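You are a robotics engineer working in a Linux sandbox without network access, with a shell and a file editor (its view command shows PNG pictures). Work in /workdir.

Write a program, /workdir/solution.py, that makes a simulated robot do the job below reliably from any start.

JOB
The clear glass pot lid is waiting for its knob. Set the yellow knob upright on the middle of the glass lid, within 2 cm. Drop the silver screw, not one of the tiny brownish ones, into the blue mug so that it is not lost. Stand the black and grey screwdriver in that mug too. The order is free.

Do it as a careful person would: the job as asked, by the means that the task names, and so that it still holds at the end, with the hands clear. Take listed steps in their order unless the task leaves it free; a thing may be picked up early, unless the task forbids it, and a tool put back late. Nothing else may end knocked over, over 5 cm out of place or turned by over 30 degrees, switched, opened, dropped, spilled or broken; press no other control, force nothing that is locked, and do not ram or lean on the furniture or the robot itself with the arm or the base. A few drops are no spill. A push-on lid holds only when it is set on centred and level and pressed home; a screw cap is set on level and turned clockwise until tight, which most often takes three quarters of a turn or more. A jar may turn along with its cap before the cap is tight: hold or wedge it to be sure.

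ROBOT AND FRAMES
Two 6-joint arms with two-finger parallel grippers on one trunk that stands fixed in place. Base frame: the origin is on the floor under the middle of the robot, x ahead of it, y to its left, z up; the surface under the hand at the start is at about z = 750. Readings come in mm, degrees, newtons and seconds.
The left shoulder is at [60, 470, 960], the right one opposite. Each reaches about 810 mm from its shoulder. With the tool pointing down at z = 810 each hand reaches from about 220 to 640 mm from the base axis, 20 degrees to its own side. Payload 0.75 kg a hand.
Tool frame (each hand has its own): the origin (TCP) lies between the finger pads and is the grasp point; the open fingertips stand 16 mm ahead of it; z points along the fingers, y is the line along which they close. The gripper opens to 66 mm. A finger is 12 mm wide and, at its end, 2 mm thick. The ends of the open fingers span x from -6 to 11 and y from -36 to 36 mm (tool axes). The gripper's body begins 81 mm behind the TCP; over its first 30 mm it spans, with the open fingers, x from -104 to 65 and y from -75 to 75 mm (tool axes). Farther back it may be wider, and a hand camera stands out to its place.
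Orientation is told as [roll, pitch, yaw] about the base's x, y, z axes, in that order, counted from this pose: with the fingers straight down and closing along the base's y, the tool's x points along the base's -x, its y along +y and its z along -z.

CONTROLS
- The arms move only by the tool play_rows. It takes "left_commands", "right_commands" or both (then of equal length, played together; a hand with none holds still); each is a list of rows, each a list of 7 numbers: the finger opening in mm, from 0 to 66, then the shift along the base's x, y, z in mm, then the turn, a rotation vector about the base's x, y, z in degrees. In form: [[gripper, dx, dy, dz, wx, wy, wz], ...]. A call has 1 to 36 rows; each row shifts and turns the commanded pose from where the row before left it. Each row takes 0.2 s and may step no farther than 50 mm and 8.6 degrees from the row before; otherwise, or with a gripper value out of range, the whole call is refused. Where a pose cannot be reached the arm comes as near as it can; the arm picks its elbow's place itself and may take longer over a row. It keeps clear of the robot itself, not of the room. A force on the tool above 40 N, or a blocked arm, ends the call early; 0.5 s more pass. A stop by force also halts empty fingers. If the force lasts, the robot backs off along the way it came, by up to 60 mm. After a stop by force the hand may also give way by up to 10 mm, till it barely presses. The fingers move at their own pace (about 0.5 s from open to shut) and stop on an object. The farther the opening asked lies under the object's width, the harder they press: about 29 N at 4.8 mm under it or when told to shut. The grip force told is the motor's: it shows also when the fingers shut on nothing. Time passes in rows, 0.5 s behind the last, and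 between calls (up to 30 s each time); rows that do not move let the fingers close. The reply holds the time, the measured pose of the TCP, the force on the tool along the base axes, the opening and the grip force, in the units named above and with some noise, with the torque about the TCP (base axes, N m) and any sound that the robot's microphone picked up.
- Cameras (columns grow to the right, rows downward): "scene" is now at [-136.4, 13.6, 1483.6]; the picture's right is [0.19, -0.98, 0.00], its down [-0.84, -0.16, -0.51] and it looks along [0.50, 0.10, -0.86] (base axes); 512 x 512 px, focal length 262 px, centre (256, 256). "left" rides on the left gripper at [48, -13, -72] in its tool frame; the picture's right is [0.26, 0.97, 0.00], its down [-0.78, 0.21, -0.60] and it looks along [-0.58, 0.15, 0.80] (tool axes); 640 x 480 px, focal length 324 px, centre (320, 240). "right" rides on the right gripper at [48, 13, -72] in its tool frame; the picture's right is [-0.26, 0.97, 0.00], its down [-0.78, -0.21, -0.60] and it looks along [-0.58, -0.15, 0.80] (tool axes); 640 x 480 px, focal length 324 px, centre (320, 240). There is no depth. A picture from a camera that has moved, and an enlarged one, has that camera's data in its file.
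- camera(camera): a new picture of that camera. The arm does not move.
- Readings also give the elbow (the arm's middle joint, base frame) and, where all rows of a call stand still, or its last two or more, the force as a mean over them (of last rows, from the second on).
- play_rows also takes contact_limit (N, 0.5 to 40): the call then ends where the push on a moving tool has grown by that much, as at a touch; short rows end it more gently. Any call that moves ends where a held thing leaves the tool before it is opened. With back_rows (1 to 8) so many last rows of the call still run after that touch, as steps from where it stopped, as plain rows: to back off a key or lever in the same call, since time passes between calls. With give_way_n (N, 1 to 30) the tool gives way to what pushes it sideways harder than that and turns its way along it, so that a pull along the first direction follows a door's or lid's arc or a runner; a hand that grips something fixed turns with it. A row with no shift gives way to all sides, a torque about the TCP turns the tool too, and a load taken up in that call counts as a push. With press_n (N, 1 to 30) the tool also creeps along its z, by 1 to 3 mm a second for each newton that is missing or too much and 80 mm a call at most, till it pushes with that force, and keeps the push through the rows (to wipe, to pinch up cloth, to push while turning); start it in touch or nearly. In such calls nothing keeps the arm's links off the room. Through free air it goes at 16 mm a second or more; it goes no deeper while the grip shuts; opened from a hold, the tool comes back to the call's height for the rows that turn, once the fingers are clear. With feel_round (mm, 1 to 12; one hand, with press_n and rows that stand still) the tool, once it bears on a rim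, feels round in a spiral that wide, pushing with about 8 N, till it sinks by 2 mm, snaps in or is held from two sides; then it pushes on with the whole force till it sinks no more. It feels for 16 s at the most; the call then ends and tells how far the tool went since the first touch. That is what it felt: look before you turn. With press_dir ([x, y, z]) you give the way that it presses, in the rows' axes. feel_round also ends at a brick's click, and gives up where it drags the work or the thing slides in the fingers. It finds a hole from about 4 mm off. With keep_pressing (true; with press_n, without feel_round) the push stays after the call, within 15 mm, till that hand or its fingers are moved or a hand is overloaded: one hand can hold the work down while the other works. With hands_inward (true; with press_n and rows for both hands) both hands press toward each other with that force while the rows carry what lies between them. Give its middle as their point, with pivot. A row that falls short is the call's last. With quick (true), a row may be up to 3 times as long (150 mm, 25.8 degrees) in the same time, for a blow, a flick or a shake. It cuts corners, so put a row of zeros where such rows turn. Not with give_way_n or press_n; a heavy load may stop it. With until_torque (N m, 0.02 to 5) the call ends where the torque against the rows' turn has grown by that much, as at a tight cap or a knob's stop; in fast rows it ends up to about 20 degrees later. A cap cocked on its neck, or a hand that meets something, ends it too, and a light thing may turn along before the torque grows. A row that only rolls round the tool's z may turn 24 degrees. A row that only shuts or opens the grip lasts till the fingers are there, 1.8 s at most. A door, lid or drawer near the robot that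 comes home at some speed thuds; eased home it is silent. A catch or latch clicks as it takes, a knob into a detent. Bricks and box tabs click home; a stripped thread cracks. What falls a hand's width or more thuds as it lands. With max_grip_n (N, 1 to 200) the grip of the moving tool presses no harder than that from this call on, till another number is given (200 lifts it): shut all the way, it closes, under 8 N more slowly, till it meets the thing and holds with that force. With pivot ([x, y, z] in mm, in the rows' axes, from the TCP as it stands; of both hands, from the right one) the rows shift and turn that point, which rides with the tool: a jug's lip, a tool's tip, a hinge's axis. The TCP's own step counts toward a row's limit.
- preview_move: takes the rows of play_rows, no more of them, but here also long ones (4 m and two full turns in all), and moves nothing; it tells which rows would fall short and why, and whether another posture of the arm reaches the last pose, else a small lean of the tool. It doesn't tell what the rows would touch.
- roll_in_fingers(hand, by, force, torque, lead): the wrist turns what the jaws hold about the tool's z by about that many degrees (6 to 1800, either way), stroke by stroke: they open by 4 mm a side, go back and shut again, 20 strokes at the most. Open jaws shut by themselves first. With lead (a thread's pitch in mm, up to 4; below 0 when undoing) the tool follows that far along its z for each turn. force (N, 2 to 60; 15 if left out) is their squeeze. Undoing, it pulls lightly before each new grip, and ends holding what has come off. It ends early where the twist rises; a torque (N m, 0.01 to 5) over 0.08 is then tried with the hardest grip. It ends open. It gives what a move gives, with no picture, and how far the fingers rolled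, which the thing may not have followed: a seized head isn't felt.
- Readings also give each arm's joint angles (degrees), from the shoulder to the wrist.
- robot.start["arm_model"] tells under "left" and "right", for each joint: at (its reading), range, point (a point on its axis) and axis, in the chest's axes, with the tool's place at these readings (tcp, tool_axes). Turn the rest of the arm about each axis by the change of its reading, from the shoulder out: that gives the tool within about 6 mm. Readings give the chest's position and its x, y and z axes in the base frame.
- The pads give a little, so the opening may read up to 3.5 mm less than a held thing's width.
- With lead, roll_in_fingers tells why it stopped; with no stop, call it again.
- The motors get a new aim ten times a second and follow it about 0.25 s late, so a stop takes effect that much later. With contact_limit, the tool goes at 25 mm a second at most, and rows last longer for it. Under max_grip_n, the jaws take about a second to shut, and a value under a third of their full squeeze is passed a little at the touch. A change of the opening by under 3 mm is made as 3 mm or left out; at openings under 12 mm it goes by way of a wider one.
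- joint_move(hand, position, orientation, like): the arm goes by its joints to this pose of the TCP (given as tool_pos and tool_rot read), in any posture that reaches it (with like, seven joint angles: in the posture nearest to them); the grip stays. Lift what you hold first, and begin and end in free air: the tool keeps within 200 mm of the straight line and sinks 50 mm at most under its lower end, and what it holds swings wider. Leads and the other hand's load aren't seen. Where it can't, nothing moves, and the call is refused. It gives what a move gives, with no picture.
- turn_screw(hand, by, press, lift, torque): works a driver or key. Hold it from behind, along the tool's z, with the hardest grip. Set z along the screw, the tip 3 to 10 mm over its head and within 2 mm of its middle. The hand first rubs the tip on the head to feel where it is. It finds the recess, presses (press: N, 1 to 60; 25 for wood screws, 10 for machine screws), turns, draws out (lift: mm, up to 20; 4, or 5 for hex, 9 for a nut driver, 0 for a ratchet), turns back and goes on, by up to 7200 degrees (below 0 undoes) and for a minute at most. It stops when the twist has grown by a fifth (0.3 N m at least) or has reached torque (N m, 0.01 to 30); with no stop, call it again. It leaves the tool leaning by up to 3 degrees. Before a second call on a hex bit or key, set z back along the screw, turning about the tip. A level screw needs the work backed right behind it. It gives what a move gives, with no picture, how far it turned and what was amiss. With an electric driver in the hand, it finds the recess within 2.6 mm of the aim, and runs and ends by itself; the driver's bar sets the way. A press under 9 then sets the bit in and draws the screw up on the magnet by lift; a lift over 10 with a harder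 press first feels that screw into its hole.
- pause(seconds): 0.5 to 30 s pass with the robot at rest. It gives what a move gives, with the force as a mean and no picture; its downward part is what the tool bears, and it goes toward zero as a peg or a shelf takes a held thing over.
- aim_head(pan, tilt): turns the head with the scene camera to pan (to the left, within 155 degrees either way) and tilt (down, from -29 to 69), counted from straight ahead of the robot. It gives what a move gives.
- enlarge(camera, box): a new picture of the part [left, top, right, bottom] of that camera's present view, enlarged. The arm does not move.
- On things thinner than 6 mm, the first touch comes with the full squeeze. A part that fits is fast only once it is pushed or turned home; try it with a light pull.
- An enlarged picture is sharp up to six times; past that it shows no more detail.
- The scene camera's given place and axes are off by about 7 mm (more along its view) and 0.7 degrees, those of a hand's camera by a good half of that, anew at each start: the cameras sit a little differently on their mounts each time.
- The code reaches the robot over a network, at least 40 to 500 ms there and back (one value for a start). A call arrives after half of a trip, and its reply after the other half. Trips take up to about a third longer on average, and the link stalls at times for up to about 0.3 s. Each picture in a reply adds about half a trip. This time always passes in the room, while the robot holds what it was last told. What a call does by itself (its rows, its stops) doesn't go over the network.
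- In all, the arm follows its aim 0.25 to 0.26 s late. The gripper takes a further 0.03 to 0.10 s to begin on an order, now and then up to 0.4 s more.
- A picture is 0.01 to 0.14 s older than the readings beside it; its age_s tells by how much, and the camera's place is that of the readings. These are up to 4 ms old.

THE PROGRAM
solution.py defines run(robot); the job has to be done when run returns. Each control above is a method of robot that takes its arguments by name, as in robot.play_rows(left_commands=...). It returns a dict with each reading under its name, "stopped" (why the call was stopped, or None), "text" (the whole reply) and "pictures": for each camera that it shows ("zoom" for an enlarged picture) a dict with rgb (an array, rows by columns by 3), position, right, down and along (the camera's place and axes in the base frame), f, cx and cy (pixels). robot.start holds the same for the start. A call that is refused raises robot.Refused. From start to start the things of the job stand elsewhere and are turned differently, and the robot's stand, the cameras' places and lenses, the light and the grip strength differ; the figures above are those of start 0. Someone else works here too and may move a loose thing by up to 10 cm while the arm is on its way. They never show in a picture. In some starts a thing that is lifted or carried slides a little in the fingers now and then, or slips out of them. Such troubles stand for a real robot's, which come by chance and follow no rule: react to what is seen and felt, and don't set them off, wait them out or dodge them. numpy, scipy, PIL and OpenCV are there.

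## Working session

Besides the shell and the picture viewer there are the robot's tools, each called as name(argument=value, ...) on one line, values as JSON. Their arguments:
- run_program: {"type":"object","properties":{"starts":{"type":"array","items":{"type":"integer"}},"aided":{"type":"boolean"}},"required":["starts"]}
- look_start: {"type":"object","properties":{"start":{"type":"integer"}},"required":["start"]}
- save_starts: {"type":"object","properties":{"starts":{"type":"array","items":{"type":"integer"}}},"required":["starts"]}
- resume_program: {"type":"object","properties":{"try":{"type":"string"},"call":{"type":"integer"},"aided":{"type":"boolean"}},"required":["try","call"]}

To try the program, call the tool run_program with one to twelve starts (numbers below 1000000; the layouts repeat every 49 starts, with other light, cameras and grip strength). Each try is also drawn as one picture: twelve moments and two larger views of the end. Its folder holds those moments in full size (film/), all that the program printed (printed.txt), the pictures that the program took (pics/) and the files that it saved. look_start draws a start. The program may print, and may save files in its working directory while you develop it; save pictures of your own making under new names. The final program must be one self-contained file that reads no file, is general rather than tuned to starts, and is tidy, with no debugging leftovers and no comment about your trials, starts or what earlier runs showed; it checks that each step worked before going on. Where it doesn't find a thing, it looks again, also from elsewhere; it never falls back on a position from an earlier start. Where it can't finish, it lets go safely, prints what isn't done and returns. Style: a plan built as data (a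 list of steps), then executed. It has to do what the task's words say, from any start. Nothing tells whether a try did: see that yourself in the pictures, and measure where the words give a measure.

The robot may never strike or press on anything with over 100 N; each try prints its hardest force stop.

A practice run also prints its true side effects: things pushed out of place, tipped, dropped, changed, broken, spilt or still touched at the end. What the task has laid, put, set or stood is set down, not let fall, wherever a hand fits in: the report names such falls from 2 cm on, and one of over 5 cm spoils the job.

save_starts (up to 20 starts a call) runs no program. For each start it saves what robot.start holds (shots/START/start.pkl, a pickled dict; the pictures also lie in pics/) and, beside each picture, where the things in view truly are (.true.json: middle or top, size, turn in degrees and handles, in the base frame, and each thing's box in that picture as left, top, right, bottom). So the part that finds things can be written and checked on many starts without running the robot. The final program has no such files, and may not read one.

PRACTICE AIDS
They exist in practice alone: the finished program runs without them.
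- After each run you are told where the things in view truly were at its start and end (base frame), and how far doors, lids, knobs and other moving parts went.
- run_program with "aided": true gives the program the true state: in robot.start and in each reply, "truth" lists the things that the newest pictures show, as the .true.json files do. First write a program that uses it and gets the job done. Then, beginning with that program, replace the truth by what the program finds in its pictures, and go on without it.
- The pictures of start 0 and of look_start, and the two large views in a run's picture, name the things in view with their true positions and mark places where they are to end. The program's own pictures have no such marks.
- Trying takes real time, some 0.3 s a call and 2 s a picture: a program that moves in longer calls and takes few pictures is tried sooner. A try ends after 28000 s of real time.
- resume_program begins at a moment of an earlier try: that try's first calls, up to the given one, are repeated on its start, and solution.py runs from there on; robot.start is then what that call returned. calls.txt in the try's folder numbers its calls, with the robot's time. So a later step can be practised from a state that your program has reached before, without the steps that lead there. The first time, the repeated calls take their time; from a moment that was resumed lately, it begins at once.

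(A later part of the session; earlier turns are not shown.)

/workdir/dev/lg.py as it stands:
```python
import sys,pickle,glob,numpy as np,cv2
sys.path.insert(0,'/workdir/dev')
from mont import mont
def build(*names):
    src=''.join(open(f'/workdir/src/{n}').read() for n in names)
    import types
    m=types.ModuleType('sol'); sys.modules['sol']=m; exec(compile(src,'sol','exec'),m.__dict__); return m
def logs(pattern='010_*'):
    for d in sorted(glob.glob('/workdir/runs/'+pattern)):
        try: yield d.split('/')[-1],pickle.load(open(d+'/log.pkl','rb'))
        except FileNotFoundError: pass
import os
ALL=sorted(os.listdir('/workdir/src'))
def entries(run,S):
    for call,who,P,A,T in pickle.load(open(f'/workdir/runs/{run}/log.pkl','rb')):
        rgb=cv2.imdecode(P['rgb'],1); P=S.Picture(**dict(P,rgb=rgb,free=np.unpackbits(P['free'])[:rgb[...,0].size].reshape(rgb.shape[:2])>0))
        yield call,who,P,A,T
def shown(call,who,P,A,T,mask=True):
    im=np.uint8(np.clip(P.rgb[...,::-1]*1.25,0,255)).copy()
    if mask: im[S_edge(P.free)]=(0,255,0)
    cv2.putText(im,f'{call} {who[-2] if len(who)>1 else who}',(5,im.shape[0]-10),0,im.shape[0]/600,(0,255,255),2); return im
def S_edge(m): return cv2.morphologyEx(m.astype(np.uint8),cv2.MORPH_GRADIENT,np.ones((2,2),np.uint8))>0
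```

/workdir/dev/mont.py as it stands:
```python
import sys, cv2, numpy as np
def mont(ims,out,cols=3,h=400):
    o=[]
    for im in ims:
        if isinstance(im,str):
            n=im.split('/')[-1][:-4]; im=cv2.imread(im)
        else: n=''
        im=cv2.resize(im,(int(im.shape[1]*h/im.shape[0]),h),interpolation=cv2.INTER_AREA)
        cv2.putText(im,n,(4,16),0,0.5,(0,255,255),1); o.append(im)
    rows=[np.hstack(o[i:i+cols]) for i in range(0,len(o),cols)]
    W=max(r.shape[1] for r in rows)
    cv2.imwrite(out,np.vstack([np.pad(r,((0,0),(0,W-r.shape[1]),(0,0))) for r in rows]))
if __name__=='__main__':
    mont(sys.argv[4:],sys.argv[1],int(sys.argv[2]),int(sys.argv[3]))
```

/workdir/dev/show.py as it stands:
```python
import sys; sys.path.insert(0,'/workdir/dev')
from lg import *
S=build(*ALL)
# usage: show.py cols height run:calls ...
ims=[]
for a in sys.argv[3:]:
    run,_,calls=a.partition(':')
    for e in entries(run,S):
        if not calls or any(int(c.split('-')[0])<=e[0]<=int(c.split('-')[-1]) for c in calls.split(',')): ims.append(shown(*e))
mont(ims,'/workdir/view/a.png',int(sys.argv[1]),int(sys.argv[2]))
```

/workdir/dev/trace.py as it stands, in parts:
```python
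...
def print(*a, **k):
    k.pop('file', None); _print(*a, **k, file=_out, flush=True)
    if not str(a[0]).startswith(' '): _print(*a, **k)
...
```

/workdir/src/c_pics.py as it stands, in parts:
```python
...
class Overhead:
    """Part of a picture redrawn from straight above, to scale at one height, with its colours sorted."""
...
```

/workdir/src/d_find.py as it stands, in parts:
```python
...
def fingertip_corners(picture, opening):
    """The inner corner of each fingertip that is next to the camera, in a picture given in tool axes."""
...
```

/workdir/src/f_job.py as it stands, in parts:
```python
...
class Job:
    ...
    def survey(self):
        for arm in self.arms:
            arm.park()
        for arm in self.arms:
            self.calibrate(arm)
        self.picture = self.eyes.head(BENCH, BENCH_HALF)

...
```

run_program(starts=[14,17,13,28,20,6], aided=true)

```text
start 14: the program ran to its end; ended at 357 s after 220 calls; force stops 0; side effects: none; picture: runs/017_start14/film.png
truly, at the start (base frame, mm): lid knob middle [217.0, 359.0, 762.0], turned -51.0 degrees; glass lid middle [518.0, 210.0, 761.0], turned 160.0 degrees; silver screw middle [392.0, 150.0, 757.0], turned -14.0 degrees; mug middle [443.0, -189.0, 797.0], turned 25.0 degrees; cross-head screwdriver middle [300.0, -102.0, 762.0], turned 0.0 degrees; round base cover middle [591.0, -8.0, 848.0], turned -90.0 degrees; electric pot middle [560.0, -9.0, 802.0], turned -90.0 degrees; pot switch middle [620.0, 73.0, 826.0], turned to -12.0 degrees (shut -12.0, open 12.0)
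truly, at the end (base frame, mm): lid knob middle [521.0, 210.0, 783.0], turned 153.0 degrees; glass lid middle [518.0, 210.0, 761.0], turned 160.0 degrees; silver screw middle [425.0, -185.0, 760.0], turned 74.0 degrees; mug middle [443.0, -189.0, 797.0], turned 25.0 degrees; cross-head screwdriver middle [439.0, -169.0, 867.0], turned -13.0 degrees; power bank middle [466.0, 579.0, 762.0], turned -85.0 degrees; microfibre cloth middle [546.0, -430.0, 772.0], its own corners [[576.0, -342.0, 753.0], [658.0, -510.0, 757.0], [516.0, -511.0, 759.0], [488.0, -350.0, 753.0]], 38% lying open; click pen middle [572.0, 480.0, 758.0], turned -104.0 degrees
truly, parts that move: pot switch turns from -12 (shut) to 12 (open) degrees: -12 at the start, -12 to -12 on the way, -12 at the end; power bank button slides from 0 (shut) to 1 (open) mm: -0 at the start, -0 to -0 on the way, -0 at the end; lid latch turns from 0 (shut) to 60 (open) degrees: -0 at the start, -0 to -0 on the way, -0 at the end; pen button slides from 0 (shut) to 5 (open) mm: -0 at the start, -0 to -0 on the way, -0 at the end; cook lever slides from 0 (shut) to 12 (open) mm: -0 at the start, -0 to -0 on the way, -0 at the end; rice cooker lid turns from 0 (shut) to 93 (open) degrees: -0 at the start, -0 to -0 on the way, -0 at the end
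Done: the knob stands on the middle of the lid
Done: the silver screw is in the mug
Done: the screwdriver stands in the mug
END {'lid knob': ([521.0, 210.0, 783.0], 0), 'glass lid': ([518.0, 210.0, 761.0], 0), 'silver screw': ([425.0, -185.0, 760.0], 79), 'mug': ([443.0, -189.0, 797.0], 0), 'cross-head screwdriver': ([439.0, -169.0, 867.0], 163)}

start 17: the program ran to its end; ended at 610 s after 398 calls; force stops 0; side effects: none; picture: runs/017_start17/film.png
truly, at the start (base frame, mm): lid knob middle [308.0, 375.0, 762.0], turned -10.0 degrees; glass lid middle [683.0, 260.0, 761.0], turned -91.0 degrees; silver screw middle [478.0, 106.0, 757.0], turned -96.0 degrees; mug middle [558.0, -168.0, 797.0], turned -75.0 degrees; cross-head screwdriver middle [400.0, -52.0, 762.0], turned 0.0 degrees; round base cover middle [691.0, 42.0, 848.0], turned -90.0 degrees; electric pot middle [660.0, 41.0, 802.0], turned -90.0 degrees
truly, at the end (base frame, mm): lid knob middle [688.0, 254.0, 783.0], turned -13.0 degrees; glass lid middle [683.0, 260.0, 761.0], turned -91.0 degrees; silver screw middle [556.0, -150.0, 760.0], turned -66.0 degrees; mug middle [558.0, -168.0, 797.0], turned -75.0 degrees; cross-head screwdriver middle [544.0, -121.0, 873.0], turned -55.0 degrees; power bank middle [566.0, 629.0, 762.0], turned -85.0 degrees
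truly, parts that move: pot switch turns from -12 (shut) to 12 (open) degrees: -12 at the start, -12 to -12 on the way, -12 at the end; pen button slides from 0 (shut) to 5 (open) mm: -0 at the start, -0 to -0 on the way, -0 at the end; power bank button slides from 0 (shut) to 1 (open) mm: -0 at the start, -0 to -0 on the way, -0 at the end; cook lever slides from 0 (shut) to 12 (open) mm: -0 at the start, -0 to -0 on the way, -0 at the end; lid latch turns from 0 (shut) to 60 (open) degrees: -0 at the start, -0 to -0 on the way, -0 at the end; rice cooker lid turns from 0 (shut) to 93 (open) degrees: -0 at the start, -0 to -0 on the way, -0 at the end
Setback: the left arm cannot follow a line to [681. 262. 828.].
Setback: the left arm cannot follow a line to [683. 262. 827.].
Setback: the left arm cannot follow a line to [681. 262. 828.].
Setback: the left arm cannot follow a line to [681. 262. 825.].
Done: the knob stands on the middle of the lid
Done: the silver screw is in the mug
Done: the screwdriver stands in the mug
END {'lid knob': ([688.0, 254.0, 783.0], 0), 'glass lid': ([683.0, 260.0, 761.0], 0), 'silver screw': ([556.0, -150.0, 760.0], 79), 'mug': ([558.0, -168.0, 797.0], 0), 'cross-head screwdriver': ([544.0, -121.0, 873.0], 166)}

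start 13: the program ran to its end; ended at 346 s after 241 calls; force stops 0; side effects: none; picture: runs/017_start13/film.png
truly, at the start (base frame, mm): lid knob middle [216.0, 297.0, 762.0], turned -62.0 degrees; glass lid middle [508.0, 198.0, 761.0], turned -1.0 degrees; silver screw middle [260.0, 118.0, 757.0], turned -110.0 degrees; mug middle [445.0, -178.0, 797.0], turned 139.0 degrees; cross-head screwdriver middle [300.0, -102.0, 762.0], turned 0.0 degrees; round base cover middle [591.0, -8.0, 848.0], turned -90.0 degrees; electric pot middle [560.0, -9.0, 802.0], turned -90.0 degrees
truly, at the end (base frame, mm): lid knob middle [507.0, 198.0, 783.0], turned 150.0 degrees; glass lid middle [508.0, 198.0, 761.0], turned -1.0 degrees; mug middle [445.0, -178.0, 797.0], turned 139.0 degrees; cross-head screwdriver middle [477.0, -166.0, 863.0], turned -48.0 degrees; power bank middle [466.0, 579.0, 762.0], turned -85.0 degrees; microfibre cloth middle [546.0, -430.0, 772.0], its own corners [[576.0, -342.0, 753.0], [658.0, -510.0, 757.0], [516.0, -511.0, 759.0], [488.0, -350.0, 753.0]], 38% lying open; click pen middle [572.0, 480.0, 758.0], turned -104.0 degrees
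truly, parts that move: power bank button slides from 0 (shut) to 1 (open) mm: -0 at the start, -0 to -0 on the way, -0 at the end; lid latch turns from 0 (shut) to 60 (open) degrees: -0 at the start, -0 to -0 on the way, -0 at the end; pot switch turns from -12 (shut) to 12 (open) degrees: -12 at the start, -12 to -12 on the way, -12 at the end; pen button slides from 0 (shut) to 5 (open) mm: -0 at the start, -0 to -0 on the way, -0 at the end; rice cooker lid turns from 0 (shut) to 93 (open) degrees: -0 at the start, -0 to -0 on the way, -0 at the end; cook lever slides from 0 (shut) to 12 (open) mm: -0 at the start, -0 to -0 on the way, -0 at the end
Setback: the screw is not where it was.
Setback: the screw is not where it was.
Setback: the screw is not where it was.
Setback: the screw is not where it was.
Setback: the screw is not where it was.
Setback: the screw is not where it was.
Done: the knob stands on the middle of the lid
NOT done: the silver screw is in the mug
Done: the screwdriver stands in the mug
END {'lid knob': ([507.0, 198.0, 783.0], 0), 'glass lid': ([508.0, 198.0, 761.0], 0), 'silver screw': ([260.0, 118.0, 757.0], 0), 'mug': ([445.0, -178.0, 797.0], 0), 'cross-head screwdriver': ([477.0, -166.0, 863.0], 155)}

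start 28: the program ran to its end; ended at 556 s after 384 calls; force stops 1, the hardest at 40 N; side effects: none; picture: runs/017_start28/film.png
truly, at the start (base frame, mm): lid knob middle [230.0, 403.0, 762.0], turned 60.0 degrees; glass lid middle [507.0, 231.0, 761.0], turned 138.0 degrees; silver screw middle [300.0, 126.0, 757.0], turned 22.0 degrees; mug middle [499.0, -185.0, 797.0], turned -81.0 degrees; cross-head screwdriver middle [300.0, -102.0, 762.0], turned 0.0 degrees; round base cover middle [591.0, -8.0, 848.0], turned -90.0 degrees; black screw middle [591.0, -8.0, 844.0], turned -90.0 degrees; electric pot middle [560.0, -9.0, 802.0], turned -90.0 degrees; lid latch middle [763.0, -159.0, 922.0], turned to -0.0 degrees (shut 0.0, open 60.0)
truly, at the end (base frame, mm): lid knob middle [503.0, 229.0, 783.0], turned 154.0 degrees; glass lid middle [507.0, 231.0, 761.0], turned 138.0 degrees; silver screw middle [353.0, -16.0, 753.0], turned 23.0 degrees; mug middle [499.0, -185.0, 797.0], turned -81.0 degrees; cross-head screwdriver middle [776.0, -255.0, 762.0], turned -113.0 degrees; power bank middle [466.0, 579.0, 762.0], turned -85.0 degrees; microfibre cloth middle [546.0, -430.0, 772.0], its own corners [[576.0, -342.0, 753.0], [658.0, -510.0, 757.0], [516.0, -511.0, 759.0], [488.0, -350.0, 753.0]], 38% lying open; click pen middle [572.0, 480.0, 758.0], turned -104.0 degrees
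truly, parts that move: lid latch turns from 0 (shut) to 60 (open) degrees: -0 at the start, -0 to -0 on the way, -0 at the end; power bank button slides from 0 (shut) to 1 (open) mm: -0 at the start, -0 to -0 on the way, -0 at the end; pot switch turns from -12 (shut) to 12 (open) degrees: -12 at the start, -12 to -12 on the way, -12 at the end; pen button slides from 0 (shut) to 5 (open) mm: -0 at the start, -0 to -0 on the way, -0 at the end; cook lever slides from 0 (shut) to 12 (open) mm: -0 at the start, -0 to -0 on the way, -0 at the end; rice cooker lid turns from 0 (shut) to 93 (open) degrees: -0 at the start, -0 to -0 on the way, -0 at the end
Setback: the left arm was stopped: stopped in row 3 (left hand): the force on the tool passed its limit at 40 N (the readings are from after the stop); the commanded pose is now the measured one.
Setback: the screw is out of reach.
Setback: the screw is not where it was.
Setback: the screw is not where it was.
Setback: the screw is not where it was.
Setback: the screw is not where it was.
Setback: the screw is not where it was.
Setback: the screwdriver and the mug are not both in view.
Setback: the screwdriver and the mug are not both in view.
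Setback: the screwdriver and the mug are not both in view.
Setback: the right arm cannot reach [310. -18. 930.].
Setback: the right arm cannot reach [310. -18. 930.].
Setback: the right arm cannot reach [310. -18. 930.].
Setback: the right arm cannot reach [310. -18. 930.].
Setback: the screwdriver is not where it was.
Setback: the load slipped out of the fingers.
Setback: the screwdriver is out of reach.
Setback: the screwdriver is out of reach.
Done: the knob stands on the middle of the lid
NOT done: the silver screw is in the mug
NOT done: the screwdriver stands in the mug
END {'lid knob': ([503.0, 229.0, 783.0], 0), 'glass lid': ([507.0, 231.0, 761.0], 0), 'silver screw': ([353.0, -16.0, 753.0], 79), 'mug': ([499.0, -185.0, 797.0], 0), 'cross-head screwdriver': ([776.0, -255.0, 762.0], 88)}

start 20: the program ran to its end; ended at 312 s after 216 calls; force stops 0; side effects: none; picture: runs/017_start20/film.png
truly, at the start (base frame, mm): lid knob middle [380.0, 315.0, 762.0], turned 164.0 degrees; glass lid middle [528.0, 125.0, 761.0], turned -179.0 degrees; silver screw middle [397.0, -82.0, 757.0], turned -99.0 degrees; mug middle [460.0, -158.0, 797.0], turned -90.0 degrees; cross-head screwdriver middle [350.0, -152.0, 762.0], turned 0.0 degrees; round base cover middle [641.0, -58.0, 848.0], turned -90.0 degrees; pot switch middle [670.0, 23.0, 826.0], turned to -12.0 degrees (shut -12.0, open 12.0); electric pot middle [610.0, -59.0, 802.0], turned -90.0 degrees
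truly, at the end (base frame, mm): lid knob middle [534.0, 120.0, 783.0], turned 148.0 degrees; glass lid middle [528.0, 125.0, 761.0], turned -179.0 degrees; mug middle [460.0, -157.0, 797.0], turned -91.0 degrees; cross-head screwdriver middle [478.0, -138.0, 869.0], turned 51.0 degrees; power bank middle [516.0, 530.0, 762.0], turned -85.0 degrees; microfibre cloth middle [596.0, -480.0, 772.0], its own corners [[626.0, -392.0, 753.0], [708.0, -560.0, 757.0], [566.0, -560.0, 759.0], [538.0, -400.0, 753.0]], 38% lying open; click pen middle [622.0, 430.0, 758.0], turned -104.0 degrees
truly, parts that move: pot switch turns from -12 (shut) to 12 (open) degrees: -12 at the start, -12 to -12 on the way, -12 at the end; power bank button slides from 0 (shut) to 1 (open) mm: -0 at the start, -0 to -0 on the way, -0 at the end; pen button slides from 0 (shut) to 5 (open) mm: -0 at the start, -0 to -0 on the way, -0 at the end; lid latch turns from 0 (shut) to 60 (open) degrees: -0 at the start, -0 to -0 on the way, -0 at the end; rice cooker lid turns from 0 (shut) to 93 (open) degrees: -0 at the start, -0 to -0 on the way, -0 at the end; cook lever slides from 0 (shut) to 12 (open) mm: -0 at the start, -0 to -0 on the way, -0 at the end
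Setback: the right arm was stopped: stopped in row 7 (right hand): the held thing left the tool; the commanded pose is now the measured one.
Setback: the load slipped out of the fingers.
Done: the knob stands on the middle of the lid
Done: the silver screw is in the mug
Done: the screwdriver stands in the mug
END {'lid knob': ([534.0, 120.0, 783.0], 0), 'glass lid': ([528.0, 125.0, 761.0], 0), 'silver screw': ([465.0, -128.0, 760.0], 79), 'mug': ([460.0, -157.0, 797.0], 0), 'cross-head screwdriver': ([478.0, -138.0, 869.0], 180)}

start 6: the program ran to its end; ended at 477 s after 329 calls; force stops 0; side effects: none; picture: runs/017_start6/film.png
truly, at the start (base frame, mm): lid knob middle [414.0, 359.0, 762.0], turned -146.0 degrees; glass lid middle [571.0, 204.0, 761.0], turned 4.0 degrees; mug middle [510.0, -158.0, 797.0], turned -90.0 degrees; cross-head screwdriver middle [400.0, -152.0, 762.0], turned 0.0 degrees; round base cover middle [691.0, -58.0, 848.0], turned -90.0 degrees; electric pot middle [660.0, -59.0, 802.0], turned -90.0 degrees; pot switch middle [720.0, 23.0, 826.0], turned to -12.0 degrees (shut -12.0, open 12.0)
truly, at the end (base frame, mm): lid knob middle [578.0, 202.0, 783.0], turned 146.0 degrees; glass lid middle [571.0, 204.0, 761.0], turned 4.0 degrees; silver screw middle [531.0, -124.0, 760.0], turned -42.0 degrees; mug middle [510.0, -158.0, 797.0], turned -90.0 degrees; cross-head screwdriver middle [508.0, -148.0, 869.0], turned -8.0 degrees; power bank middle [566.0, 529.0, 762.0], turned -85.0 degrees
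truly, parts that move: pot switch turns from -12 (shut) to 12 (open) degrees: -12 at the start, -12 to -12 on the way, -12 at the end; power bank button slides from 0 (shut) to 1 (open) mm: -0 at the start, -0 to -0 on the way, -0 at the end; pen button slides from 0 (shut) to 5 (open) mm: -0 at the start, -0 to -0 on the way, -0 at the end; lid latch turns from 0 (shut) to 60 (open) degrees: -0 at the start, -0 to -0 on the way, -0 at the end; cook lever slides from 0 (shut) to 12 (open) mm: -0 at the start, -0 to -0 on the way, -0 at the end
Setback: the screw is not between the fingers.
Setback: the fingers missed the screw.
Setback: the fingers missed the screw.
Done: the knob stands on the middle of the lid
Done: the silver screw is in the mug
Done: the screwdriver stands in the mug
END {'lid knob': ([578.0, 202.0, 783.0], 0), 'glass lid': ([571.0, 204.0, 761.0], 0), 'mug': ([510.0, -158.0, 797.0], 0), 'cross-head screwdriver': ([508.0, -148.0, 869.0], 180), 'silver screw': ([531.0, -124.0, 760.0], 79)}
```

```bash
cd /workdir && echo == 13; grep -v "true " runs/017_start13/trace.txt | cut -c1-170 | sed -n 1,45p; echo == 28;  cat runs/017_start28/trace.txt | cut -c1-190 | sed -n 22,150p
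```

```text
== 13
   [28] mount left [-0.1 -0.4 -2.3  0.4 -0.5 -0.9]
   [56] find_lid [528.5 189.  752. ] ax [0. 0. 1.] s0.96 v1.00
   [56] find_knob None
   [59] find_knob None
   [61] find_knob [230.8 308.3 753. ] ax [ 0.5 -0.9  0. ] s0.72 v1.00
   choose left 0.0 [-30   0   0]
   choose left 8.7 [-76.4   0.  -10. ]
   [64] find_knob [221.8 307.3 753. ] ax [ 0.4 -0.9  0. ] s0.74 v1.00
   choose left 22.4 [113.9  20.   10. ]
   [67] find_knob [223.8 303.3 753. ] ax [ 0.4 -0.9  0. ] s0.82 v1.00
   [69] find_knob [221.8 300.3 753. ] ax [ 0.5 -0.9  0. ] s0.78 v1.00
   [77] touch True [225.5 297.6 775.9] F[ 0.6 -1.1 -0.3]
   [78] grip left 0 -> 12.7 at [225.9 296.7 778.5]
   choose left 0.0 [-30  20   0]
   [82] find_lid [509.  196.5 752. ] ax [0. 0. 1.] s0.32 v0.41
   [84] find_lid [507.5 195.  752. ] ax [0. 0. 1.] s0.43 v0.50
   [95] touch True [502.8 195.7 800. ] F[-0.6  1.5 -0.8]
   [96] grip left 32 -> 31.7 at [503.1 195.8 800.2]
   [105] find_lid [530. 189. 752.] ax [0. 0. 1.] s0.96 v1.00
   [105] find_knob [530. 189. 775.] ax [-0.9  0.5  0. ] s0.80 v1.00
   [105] find_mug [ 476. -204.  845.] ax [0. 0. 1.] s0.92 v1.00
   [105] find_screw [278.5 110.8 757. ] ax [0. 0. 1.] s49.09 v1.00
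   choose left 0.0 [-60   0   0]
   choose right 2.6 [90 16  0]
   choose left None
   choose right 2.0 [30 14  0]
   choose right 2.6 [90 16  0]
   [107] find_screw_closely [261.7 115.4 763.3] ax [-0. -0. -1.] s0.79 v1.00
   [109] find_screw_closely [262.3 117.7 763.3] ax [-0. -0. -1.] s0.81 v1.00
   [111] find_screw_closely None
Setback: the screw is not where it was.
   [119] find_screw [278.6 110.7 757. ] ax [0. 0. 1.] s47.75 v1.00
   [119] find_mug [ 476. -204.  845.] ax [0. 0. 1.] s0.92 v1.00
   [119] find_screw [278.6 110.7 757. ] ax [0. 0. 1.] s47.75 v1.00
   choose left 0.0 [-60   0   0]
   choose right 2.6 [90 16  0]
   choose left None
   choose right 2.0 [30 14  0]
   choose right 2.6 [90 16  0]
   [121] find_screw_closely [262.2 114.9 763.3] ax [-0. -0. -1.] s0.81 v1.00
   [123] find_screw_closely [262.  116.6 763.3] ax [-0. -0. -1.] s0.81 v1.00
   [125] find_screw_closely None
Setback: the screw is not where it was.
   [133] find_screw [278.6 110.7 757. ] ax [0. 0. 1.] s47.78 v1.00
   [133] find_mug [ 476. -204.  845.] ax [0. 0. 1.] s0.92 v1.00
== 28
   [102] touch True [227.4 398.8 778.2] F[-0.4  2.3  9.1]
      [103] true lid knob [228.0, 404.0, 763.0] yaw 46.0 tilt 2
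   [103] grip left 0 -> 13.3 at [227.8 398.  778.2]
      [104] true lid knob [227.0, 404.0, 787.0] yaw 45.0 tilt 10
   choose left 0.0 [-30  15   0]
      [105] true lid knob [227.0, 404.0, 810.0] yaw 45.0 tilt 10
      [106] true lid knob [460.0, 250.0, 814.0] yaw 153.0 tilt 2
   [107] find_lid [504.5 229.5 752. ] ax [0. 0. 1.] s0.38 v0.47
      [108] true lid knob [456.0, 257.0, 808.0] yaw 154.0 tilt 2
   [109] find_lid [504.5 229.5 752. ] ax [0. 0. 1.] s0.45 v0.48
      [110] true lid knob [500.0, 230.0, 816.0] yaw 154.0 tilt 2
      [111] true lid knob [500.0, 230.0, 796.0] yaw 154.0 tilt 2
      [113] true lid knob [501.0, 230.0, 794.0] yaw 153.0 tilt 2
      [116] true lid knob [500.0, 230.0, 787.0] yaw 154.0 tilt 2
      [117] true lid knob [500.0, 231.0, 784.0] yaw 154.0 tilt 2
   [121] touch True [505.8 228.8 798.9] F[-2.3  0.8 -0.6]
   [122] grip left 32 -> 31.9 at [506.  228.7 799.1]
   [131] find_lid [509. 225. 752.] ax [0. 0. 1.] s0.99 v1.00
   [131] find_knob [507. 223. 775.] ax [-0.9  0.4  0. ] s0.82 v1.00
   [131] find_mug [ 511. -176.  845.] ax [0. 0. 1.] s0.86 v1.00
   [131] find_screw [ 766.1 -362.8  757. ] ax [0. 0. 1.] s71.82 v1.00
   choose left None
   choose right None
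   choose left None
   choose right 2.0 [30 14  0]
Setback: the screw is out of reach.
   [137] find_screw [307.5 119.5 757. ] ax [0. 0. 1.] s52.66 v1.00
   [137] find_mug [ 511. -176.  845.] ax [0. 0. 1.] s0.86 v1.00
   [137] find_screw [307.5 119.5 757. ] ax [0. 0. 1.] s52.66 v1.00
   choose left 0.0 [-60   0   0]
   choose right 5.8 [60 24  0]
   choose left None
   choose right 2.0 [30 14  0]
   choose right 5.8 [60 24  0]
   [139] find_screw_closely [301.1 153.  763.3] ax [-0. -0. -1.] s0.73 v1.00
   [141] find_screw_closely [301.6 151.1 763.3] ax [-0. -0. -1.] s0.76 v1.00
      [142] true silver screw [368.0, 165.0, 753.0] yaw 79.0 tilt 79
   [143] find_screw_closely None
Setback: the screw is not where it was.
   [151] find_screw [371.3 158.7 757. ] ax [0. 0. 1.] s67.21 v1.00
   [151] find_mug [ 511. -176.  845.] ax [0. 0. 1.] s0.86 v1.00
   [151] find_screw [371.3 158.7 757. ] ax [0. 0. 1.] s67.21 v1.00
   choose left 0.0 [-45   0   0]
   choose right None
   choose left None
   choose right 2.0 [30 14  0]
   choose left 0.0 [-45   0   0]
   [153] find_screw_closely [369.1 164.3 753.8] ax [-0.9 -0.3 -0.2] s0.85 v1.00
   choose left 0.5 [20.  0.  0.]
   [155] find_screw_closely [371.3 165.9 753.8] ax [-0.9 -0.3 -0.2] s0.86 v1.00
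   [157] find_screw_closely [373.2 168.  753.8] ax [-0.9 -0.3 -0.2] s0.92 v1.00
   [161] screw_at [373.2 168.5 753.8] ax [-0.9 -0.3 -0.2] s0.90 v1.00
   [163] screw_at [374.  168.7 753.8] ax [-0.9 -0.3 -0.2] s0.83 v1.00
   [169] touch True [375.6 168.3 767.2] F[-5.6  5.8 -0.8]
   [170] grip left 0 -> 6.7 at [375.9 168.1 767.4]
      [171] true silver screw [369.0, 165.0, 776.0] yaw 87.0 tilt 78
   choose left 0.0 [-60   0   0]
      [172] true silver screw [369.0, 166.0, 803.0] yaw 87.0 tilt 78
      [173] true silver screw [358.0, -14.0, 811.0] yaw 22.0 tilt 79
      [174] true silver screw [356.0, -14.0, 783.0] yaw 22.0 tilt 80
      [175] true silver screw [356.0, -13.0, 763.0] yaw 23.0 tilt 80
      [178] true silver screw [357.0, -15.0, 765.0] yaw 23.0 tilt 80
   [178] touch True [361.  -21.6 779.8] F[-15.6  23.5  -0.3]
      [179] true silver screw [353.0, -16.0, 753.0] yaw 23.0 tilt 79
   [179] grip left 27 -> 26.8 at [361.  -22.  780.1]
   [188] find_mug [ 511. -176.  845.] ax [0. 0. 1.] s0.86 v1.00
   [188] find_screw [358.6 -26.  757. ] ax [0. 0. 1.] s52.72 v1.00
   choose left 0.6 [-60   8   0]
   choose right 0.0 [60  0  0]
   choose left None
   choose right 2.0 [30 14  0]
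   choose right 0.0 [60  0  0]
   [190] find_screw_closely [362.9  -8.9 753.8] ax [-0.3  0.9 -0.2] s0.78 v1.00
   choose right 0.4 [110.   0.   0.]
   [192] find_screw_closely [362.6  -9.  753.8] ax [-0.2  1.  -0.2] s0.76 v1.00
   [194] find_screw_closely None
Setback: the screw is not where it was.
   [202] find_screw [358.6 -26.  757. ] ax [0. 0. 1.] s52.70 v1.00
   [202] find_mug [ 511. -176.  845.] ax [0. 0. 1.] s0.86 v1.00
   [202] find_screw [358.6 -26.  757. ] ax [0. 0. 1.] s52.70 v1.00
   choose left 0.6 [-60   8   0]
   choose right 0.0 [60  0  0]
   choose left None
   choose right 2.0 [30 14  0]
   choose right 0.0 [60  0  0]
   [204] find_screw_closely [363.1  -8.3 753.8] ax [-0.3  0.9 -0.2] s0.78 v1.00
   choose right 0.4 [110.   0.   0.]
   [206] find_screw_closely [363.3  -8.8 753.8] ax [-0.2  1.  -0.2] s0.79 v1.00
   [208] find_screw_closely None
Setback: the screw is not where it was.
   [216] find_screw [358.6 -26.  757. ] ax [0. 0. 1.] s52.18 v1.00
   [216] find_mug [ 511. -176.  845.] ax [0. 0. 1.] s0.86 v1.00
   [216] find_screw [358.6 -26.  757. ] ax [0. 0. 1.] s52.18 v1.00
   choose left 0.6 [-60   8   0]
   choose right 0.0 [60  0  0]
   choose left None
   choose right 2.0 [30 14  0]
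   choose right 0.0 [60  0  0]
   [218] find_screw_closely [363.8  -7.8 753.8] ax [-0.3  0.9 -0.2] s0.79 v1.00
   choose right 0.4 [110.   0.   0.]
   [220] find_screw_closely [363.9  -8.7 753.8] ax [-0.3  0.9 -0.2] s0.73 v1.00
   [222] find_screw_closely None
Setback: the screw is not where it was.
   [230] find_screw [358.6 -26.1 757. ] ax [0. 0. 1.] s53.00 v1.00
   [230] find_mug [ 511. -176.  845.] ax [0. 0. 1.] s0.86 v1.00
   [230] find_screw [358.6 -26.1 757. ] ax [0. 0. 1.] s53.00 v1.00
   choose left 0.6 [-60   8   0]
   choose right 0.0 [60  0  0]
   choose left None
   choose right 2.0 [30 14  0]
   choose right 0.0 [60  0  0]
   [232] find_screw_closely [362.8  -8.4 753.8] ax [-0.3  0.9 -0.2] s0.79 v1.00
   choose right 0.4 [110.   0.   0.]
   [234] find_screw_closely [362.6  -9.1 753.8] ax [-0.2  1.  -0.2] s0.78 v1.00
   [236] find_screw_closely None
Setback: the screw is not where it was.
   [244] find_screw [358.6 -26.  757. ] ax [0. 0. 1.] s52.37 v1.00
   [244] find_mug [ 511. -176.  845.] ax [0. 0. 1.] s0.86 v1.00
   [244] find_driver [308. -84. 762.] ax [-0.  1.  0.] s0.75 v1.00
   choose right 0.1 [ 92. -20.   0.]
   [246] find_driver [308. -56. 762.] ax [-0.  1.  0.] s0.70 v0.83
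   [248] find_driver [305. -56. 762.] ax [-0.  1.  0.] s0.62 v0.70
   [250] find_driver [300. -58. 762.] ax [-0.  1.  0.] s0.58 v0.65
   [261] touch True [301.8 -50.1 762.6] F[2.5 5.6 2.7]
      [262] true cross-head screwdriver [304.0, -102.0, 762.0] yaw -1.0 tilt 88
   [262] grip right 0 -> 4.6 at [301.5 -50.2 762.7]
      [263] true cross-head screwdriver [302.0, -104.0, 779.0] yaw -1.0 tilt 88
      [263] MISS right [1.4 2.1 9.1] at [300.1 -52.3 778.6] lead [ 0.1  0.8  0.5 -0.  -0.1  0.2] [-0.2 -0.9  0.1 -0.2 -0.1 -0.1]
      [264] true cross-head screwdriver [303.0, -104.0, 922.0] yaw 0.0 tilt 88
```

```bash
cd /workdir && sed -n 1,21p runs/017_start28/trace.txt | cut -c1-190; sed -n '151,$p' runs/017_start28/trace.txt | cut -c1-170 | head -60; python3 dev/show.py 4 300 017_start13:107-111 017_start28:131,139-143,190-194,262-272
```

```text
   [28] mount left [-0.8  0.3  0.1]
   [50] find_lid [509. 225. 752.] ax [0. 0. 1.] s0.99 v1.00
   [50] find_knob [230. 396. 753.] ax [-0.5 -0.9  0. ] s0.47 v0.70
   choose left 0.0 [-30   0   0]
   choose left 4.7 [-119.8   10.   -10. ]
   [52] find_knob [224. 398. 753.] ax [-0.6 -0.8  0. ] s0.75 v1.00
   choose left 7.0 [-139.1   15.   -10. ]
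   [54] find_knob [224. 399. 753.] ax [-0.5 -0.9  0. ] s0.67 v1.00
   [56] find_knob [226. 400. 753.] ax [-0.5 -0.9  0. ] s0.61 v1.00
      [63] stopped stopped in row 3 (left hand): the force on the tool passed its limit at 40 N (the readings are from after the stop); the commanded pose is now the measured one
Setback: the left arm was stopped: stopped in row 3 (left hand): the force on the tool passed its limit at 40 N (the readings are from after the stop); the commanded pose is now the measured
   [88] find_lid [509. 225. 752.] ax [0. 0. 1.] s0.99 v1.00
   [88] find_knob None
   [88] find_lid [509. 225. 752.] ax [0. 0. 1.] s0.99 v1.00
   [88] find_knob [230. 396. 753.] ax [-0.5 -0.9  0. ] s0.47 v0.69
   choose left 0.0 [-30   0   0]
   choose left 4.8 [-120.1   10.   -10. ]
   [90] find_knob [224. 397. 753.] ax [-0.5 -0.8  0. ] s0.75 v1.00
   choose left 6.8 [-138.2   15.   -10. ]
   [92] find_knob [225. 399. 753.] ax [-0.5 -0.9  0. ] s0.65 v1.00
   [94] find_knob [226. 400. 753.] ax [-0.5 -0.9  0. ] s0.60 v1.00
      [264] MISS right [ 0.4 -0.8  8.4] at [299.7 -51.5 921.6] lead [ 0.1  0.6  0.5 -0.1  0.1  0.2] [-0.2 -1.2  0.1 -0.2 -0.  -0.1]
   upright yaw 63 az 33
      [265] true cross-head screwdriver [525.0, -156.0, 995.0] yaw -44.0 tilt 174
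   [266] find_held_driver None
   [266] find_mug [ 511. -177.  845.] ax [0. 0. 1.] s0.89 v1.00
Setback: the screwdriver and the mug are not both in view.
   [267] grip right 0 -> 4.8 at [ 519.1 -157.2 1028.5]
      [268] true cross-head screwdriver [306.0, -68.0, 927.0] yaw 1.0 tilt 89
      [269] true cross-head screwdriver [304.0, -102.0, 792.0] yaw -1.0 tilt 89
      [270] true cross-head screwdriver [303.0, -103.0, 773.0] yaw -1.0 tilt 89
      [272] true cross-head screwdriver [303.0, -103.0, 770.0] yaw -1.0 tilt 89
      [273] true cross-head screwdriver [303.0, -104.0, 767.0] yaw -1.0 tilt 89
      [275] true cross-head screwdriver [303.0, -103.0, 762.0] yaw -1.0 tilt 88
   [279] touch True [301.1 -48.4 761.9] F[ 4.7 12.2  1.6]
   [280] grip right 25 -> 24.1 at [298.  -47.7 762.4]
   [289] find_mug [ 511. -176.  845.] ax [0. 0. 1.] s0.86 v1.00
   [289] detail 0.032
   [289] find_mug [ 511. -176.  845.] ax [0. 0. 1.] s0.86 v1.00
   [289] find_driver [311. -83. 762.] ax [-0.  1.  0.] s0.80 v1.00
   choose right 7.9 [ 91. -20.   0.]
   [291] find_driver [312. -54. 762.] ax [0. 1. 0.] s0.69 v0.83
   [293] find_driver [309. -55. 762.] ax [0. 1. 0.] s0.62 v0.69
   [295] find_driver [304. -57. 762.] ax [0. 1. 0.] s0.59 v0.64
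   [305] touch True [305.2 -53.  762.8] F[10.3 18.1  1.5]
      [306] true cross-head screwdriver [306.0, -101.0, 762.0] yaw -3.0 tilt 88
   [306] grip right 0 -> 4.8 at [304.7 -53.6 763.3]
      [307] true cross-head screwdriver [305.0, -102.0, 781.0] yaw -2.0 tilt 88
      [307] MISS right [1.3 0.5 6.9] at [303.4 -54.1 781.4] lead [ 0.1  0.7  0.7  0.  -0.1  0.2] [-0.2 -1.2  0.2 -0.2 -0.2 -0.1]
      [308] true cross-head screwdriver [305.0, -103.0, 921.0] yaw -3.0 tilt 93
   upright yaw 63 az 33
      [309] true cross-head screwdriver [528.0, -154.0, 993.0] yaw -48.0 tilt 176
   [310] find_held_driver None
   [310] find_mug [ 511. -177.  845.] ax [0. 0. 1.] s0.88 v1.00
Setback: the screwdriver and the mug are not both in view.
   [311] grip right 0 -> 4.8 at [ 519.3 -160.2 1023.8]
      [312] true cross-head screwdriver [308.0, -68.0, 925.0] yaw -4.0 tilt 97
      [313] true cross-head screwdriver [305.0, -102.0, 784.0] yaw -7.0 tilt 101
      [314] true cross-head screwdriver [306.0, -102.0, 772.0] yaw -5.0 tilt 95
      [317] true cross-head screwdriver [306.0, -103.0, 767.0] yaw -3.0 tilt 92
      [320] true cross-head screwdriver [307.0, -103.0, 764.0] yaw -2.0 tilt 90
   [325] touch True [305.3 -52.4 762.1] F[-2.5 -5.7 -0.7]
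   [326] grip right 25 -> 24.3 at [302.3 -51.9 762.6]
   [335] find_mug [ 511. -176.  845.] ax [0. 0. 1.] s0.86 v1.00
   [335] detail 0.033
   [335] find_mug [ 511. -176.  845.] ax [0. 0. 1.] s0.86 v1.00
   [335] find_driver [315. -84. 762.] ax [0. 1. 0.] s0.83 v1.00
   choose right 0.1 [ 90. -20.   0.]
   [337] find_driver [316. -56. 762.] ax [0. 1. 0.] s0.69 v0.84
   [339] find_driver [313. -56. 762.] ax [0. 1. 0.] s0.63 v0.70
   [341] find_driver [308. -58. 762.] ax [0. 1. 0.] s0.58 v0.63
   [351] touch True [309.2 -53.6 762.7] F[ 2.   3.7 -1.4]
      [352] true cross-head screwdriver [310.0, -102.0, 762.0] yaw -3.0 tilt 88
   [352] grip right 0 -> 4.8 at [309.1 -53.6 762.7]
      [353] true cross-head screwdriver [309.0, -102.0, 784.0] yaw -3.0 tilt 88
      [354] true cross-head screwdriver [310.0, -103.0, 925.0] yaw -4.0 tilt 92
   upright yaw 63 az 33
      [355] true cross-head screwdriver [528.0, -153.0, 994.0] yaw -48.0 tilt 177
   [356] find_held_driver None
   [356] find_mug [ 511. -177.  845.] ax [0. 0. 1.] s0.88 v1.00
Setback: the screwdriver and the mug are not both in view.
```

View /workdir/view/a.png

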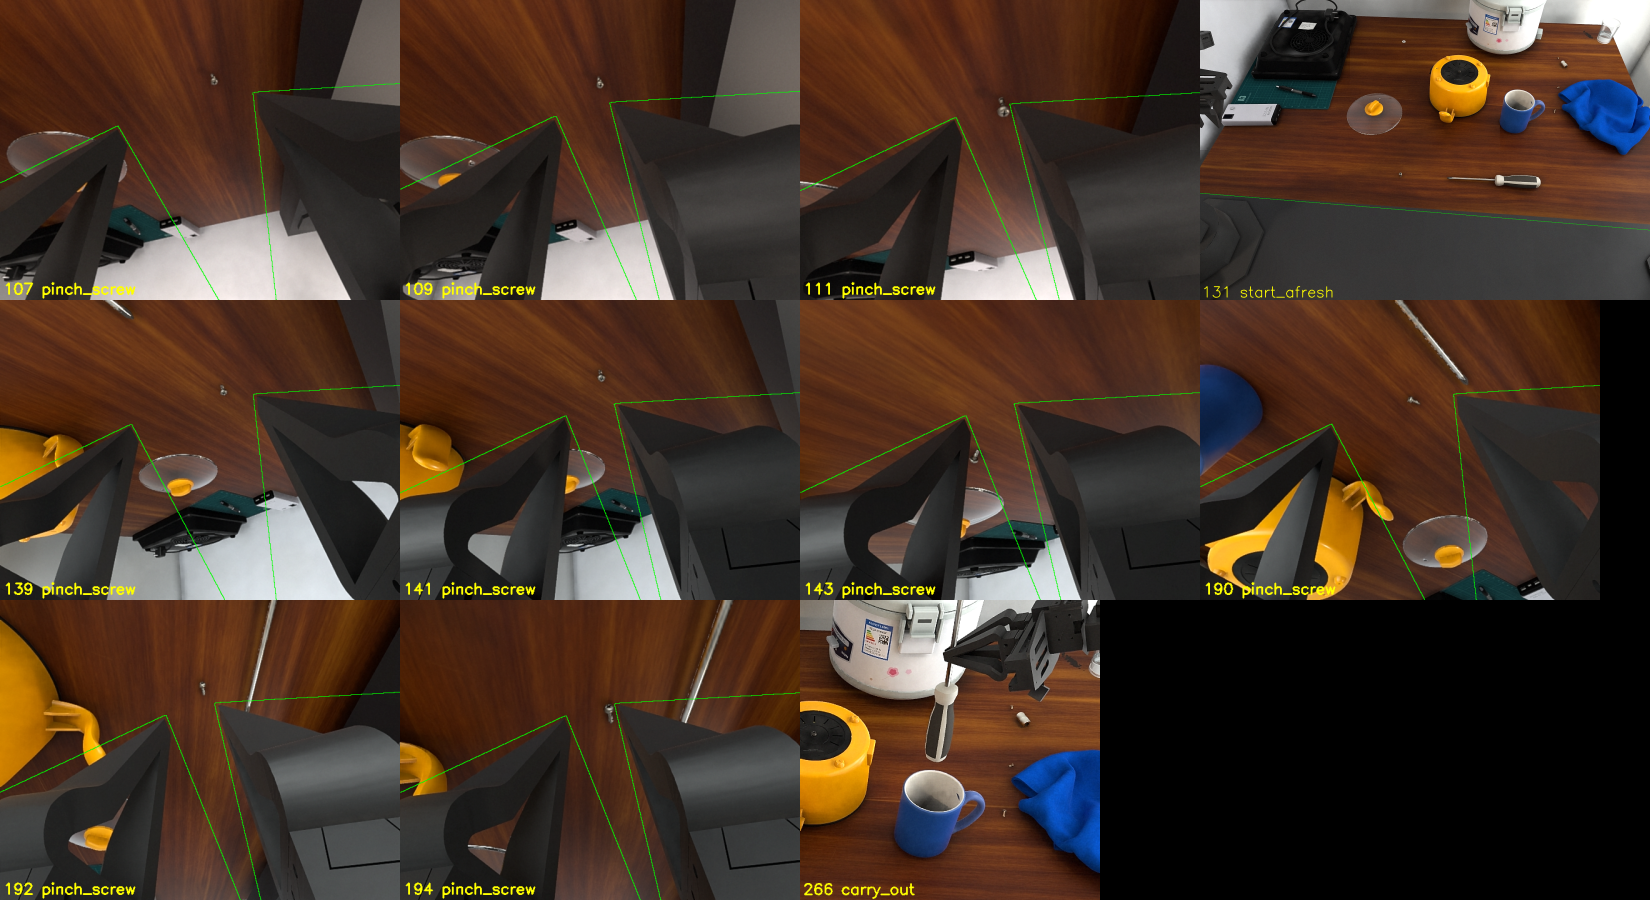

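```bash
cd /workdir && cat > /tmp/t.py <<'E'
import sys; sys.path.insert(0,'/workdir/dev')
from lg import *
from dataclasses import replace
S=build(*ALL)
np.set_printoptions(precision=1,suppress=True)
ims=[]
for run in ['017_start28','017_start13']:
  for call,who,P,A,T in entries(run,S):
    if A and call<50 and 'calibrate' in who:
        _,pos,rot,w=A
        local=replace(P,position=(P.position-pos)@rot,axes=P.axes@rot,free=np.ones(P.rgb.shape[:2],bool))
        c=S.fingertip_corners(local,w); print(run,call,A[0],c[:,:2].ravel())
        if run.endswith('28') and len(ims)<24:
            v=S.Overhead(local,[0,0,16],[20,58],0.25)
            ims.append(np.vstack([np.uint8(np.clip(v.rgb[::-1,:,::-1]*1.5,0,255)),cv2.cvtColor(np.uint8(np.clip(v.grey[::-1],0,1)*255),cv2.COLOR_GRAY2BGR)]))
mont(ims,'/workdir/view/a.png',4,260)
E
python3 /tmp/t.py; sed -n 56,66p runs/017_start28/calls.txt; grep -h MISS runs/017_*/trace.txt | cut -c1-150 | head -40
```

```text
017_start28 9 left [ 20.   34.    7.8 -33. ]
017_start28 11 left [  8.2  32.2  10.2 -33.8]
017_start28 13 left [ 20.   38.2  20.  -34.8]
017_start28 15 left [ 8.2 32.5 20.  -8.2]
017_start28 17 left [  9.   6.  20. -36.]
017_start28 19 left [ 20.   11.5   8.5 -33.8]
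017_start28 21 left [  8.2  33.    7.8 -33. ]
017_start28 23 left [ 20.   -3.2  19.8 -55. ]
017_start28 25 left [ 20.  -15.2   7.  -32.2]
017_start28 27 left [ 20.   50.5   7.  -28.8]
017_start28 31 right [  7.5  28.2  20.  -17.8]
017_start28 33 right [  7.8  33.    8.2 -33. ]
017_start28 35 right [ 20.   29.2   8.  -32.8]
017_start28 37 right [ 20.   39.    7.8 -32.8]
017_start28 39 right [  7.8  33.2   4.5 -13.8]
017_start28 41 right [  8.2  32.8   7.8 -27. ]
017_start28 43 right [  8.2  33.    7.8 -33. ]
017_start13 9 left [ 20.   45.2   8.2 -31.5]
017_start13 11 left [  8.8  32.8  20.  -42. ]
017_start13 13 left [ 20.   47.5  20.  -25.2]
017_start13 15 left [  8.5  32.2  20.  -36. ]
017_start13 17 left [  9.   14.   17.5 -35. ]
017_start13 19 left [ 20.   14.2  16.  -37.8]
017_start13 21 left [ 10.2  33.    7.8 -33. ]
017_start13 23 left [ 20.    4.8  16.  -54.5]
017_start13 25 left [ 20.  -10.8   7.2 -32.8]
017_start13 27 left [  7.8  33.2   7.2 -33. ]
017_start13 31 right [  9.   28.2  20.  -21.5]
017_start13 33 right [  8.5  33.    7.8 -33. ]
017_start13 35 right [ 20.   28.    7.5 -33.5]
017_start13 37 right [ 20.   37.2   7.5 -33.5]
017_start13 39 right [ 12.2  16.2   9.2 -13.5]
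017_start13 41 right [ 8.2 32.8 20.  -2.2]
017_start13 43 right [  8.5  32.2   7.  -34. ]
017_start13 45 right [  8.2  32.8  20.  -13.8]
017_start13 47 right [  8.2  32.5  20.  -29.5]
017_start13 49 right [  7.8  33.2   7.8 -33.2]
56 72.0 s camera
57 73.5 s play_rows
58 75.3 s play_rows
59 76.5 s play_rows
60 77.6 s play_rows
61 78.8 s play_rows
62 80.0 s play_rows
63 81.1 s play_rows
64 81.9 s joint_move
65 85.3 s play_rows
66 91.7 s play_rows
      [108] MISS left [ 3.7 -4.4  4.3] at [356.3 -15.6 773.7] lead [-0.1  2.3 -0.9  0.3  1.3  0. ] [-0.4  0.1 -1.5  0.1  1.1 -0.3]
      [123] MISS left [ 2.8 -4.6  7.7] at [348.8 -13.5 796.9] lead [-0.1  2.3 -0.9  0.4  1.3  0. ] [-0.3  0.1 -1.5  0.1  1.1 -0.3]
      [125] MISS left [ 0.6 -2.4 -7.9] at [ 249.4  472.5 1007.9] lead [ 0.1  2.3 -0.6  0.4  1.   0.2] [-0.1  0.1 -1.3  0.2  0.9 -0.1]
      [244] MISS left [-3.2  2.5 -8.2] at [682.9 260.1 833.3] lead [ 0.3  1.   0.9  0.2 -0.4  0.7] [-0.1 -0.7  0.  -0.4 -0.9 -0.2]
      [246] MISS left [-3.1  1.3 -6.9] at [682.8 261.3 814. ] lead [ 0.3  0.7  1.3  0.3 -0.6  0.6] [-0.1 -0.8  0.3 -0.3 -1.  -0.3]
      [247] MISS left [ 2.3 -0.1 10.4] at [677.4 262.7 796.7] lead [ 0.3  0.9  1.   0.3 -0.4  0.5] [-0.1 -0.7  0.1 -0.3 -0.7 -0.4]
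      [254] MISS left [ 1.6 -0.1 10.3] at [671.2 263.3 838.2] lead [ 0.3  0.4  1.   0.3 -0.4  0.4] [-0.1 -1.1  0.2 -0.3 -0.6 -0.3]
      [283] MISS left [ 2.  -2.   7.4] at [478.6 110.2 786.6] lead [ 0.2  1.1  0.5  0.2 -0.   0.4] [-0.1 -0.8 -0.5 -0.2 -0.2 -0.1]
      [369] MISS right [ 2.4  3.8 11.3] at [400.2 -17.9 780.9] lead [0.2 0.8 0.5 0.1 0.4 0.2] [-0.2 -1.3 -0.1 -0.1 -0.3 -0.1]
      [85] MISS left [ 0.4 -1.   8.1] at [534.3 122.2 838.3] lead [0.2 0.9 0.8 0.1 0.2 0.4] [-0.2 -1.4 -0.3 -0.1 -0.5 -0.3]
      [158] MISS right [-0.5  0.1  7.9] at [ 349.  -107.7  922.1] lead [ 0.3  0.9  0.5 -0.1  0.5  0.4] [ 0.  -1.2 -0.4 -0.3 -0.1  0.1]
      [263] MISS right [1.4 2.1 9.1] at [300.1 -52.3 778.6] lead [ 0.1  0.8  0.5 -0.  -0.1  0.2] [-0.2 -0.9  0.1 -0.2 -0.1 -0.1]
      [264] MISS right [ 0.4 -0.8  8.4] at [299.7 -51.5 921.6] lead [ 0.1  0.6  0.5 -0.1  0.1  0.2] [-0.2 -1.2  0.1 -0.2 -0.  -0.1]
      [307] MISS right [1.3 0.5 6.9] at [303.4 -54.1 781.4] lead [ 0.1  0.7  0.7  0.  -0.1  0.2] [-0.2 -1.2  0.2 -0.2 -0.2 -0.1]
      [216] MISS left [ 1.9 -2.3  6.8] at [506.2 120.3 786.1] lead [0.2 0.7 0.4 0.  0.4 0. ] [ 0.  -1.3 -0.2 -0.1 -0.  -0.1]
      [255] MISS right [0.7 2.6 8.5] at [335.6 -20.8 785.3] lead [-0.   0.9  0.6  0.1  0.1 -0.1] [-0.4 -1.1 -0.1  0.  -0.3 -0.5]
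      [256] MISS right [0.3 1.2 7. ] at [335.3 -22.  903. ] lead [-0.   0.8  0.4  0.1  0.3 -0.1] [-0.4 -1.2 -0.3  0.  -0.1 -0.5]
      [275] MISS right [-0.6  1.1 10.3] at [ 521.7 -173.2  989.7] lead [-0.1  1.1  0.1  0.2  0.6 -0.1] [-0.5 -0.9 -0.7  0.  -0.  -0.5]
      [298] MISS right [1.  1.1 6.9] at [ 397.8 -118.7  788.2] lead [-0.   0.7  1.  -0.1  0.2  0. ] [-0.4 -1.3  0.1 -0.3 -0.4 -0.4]
```

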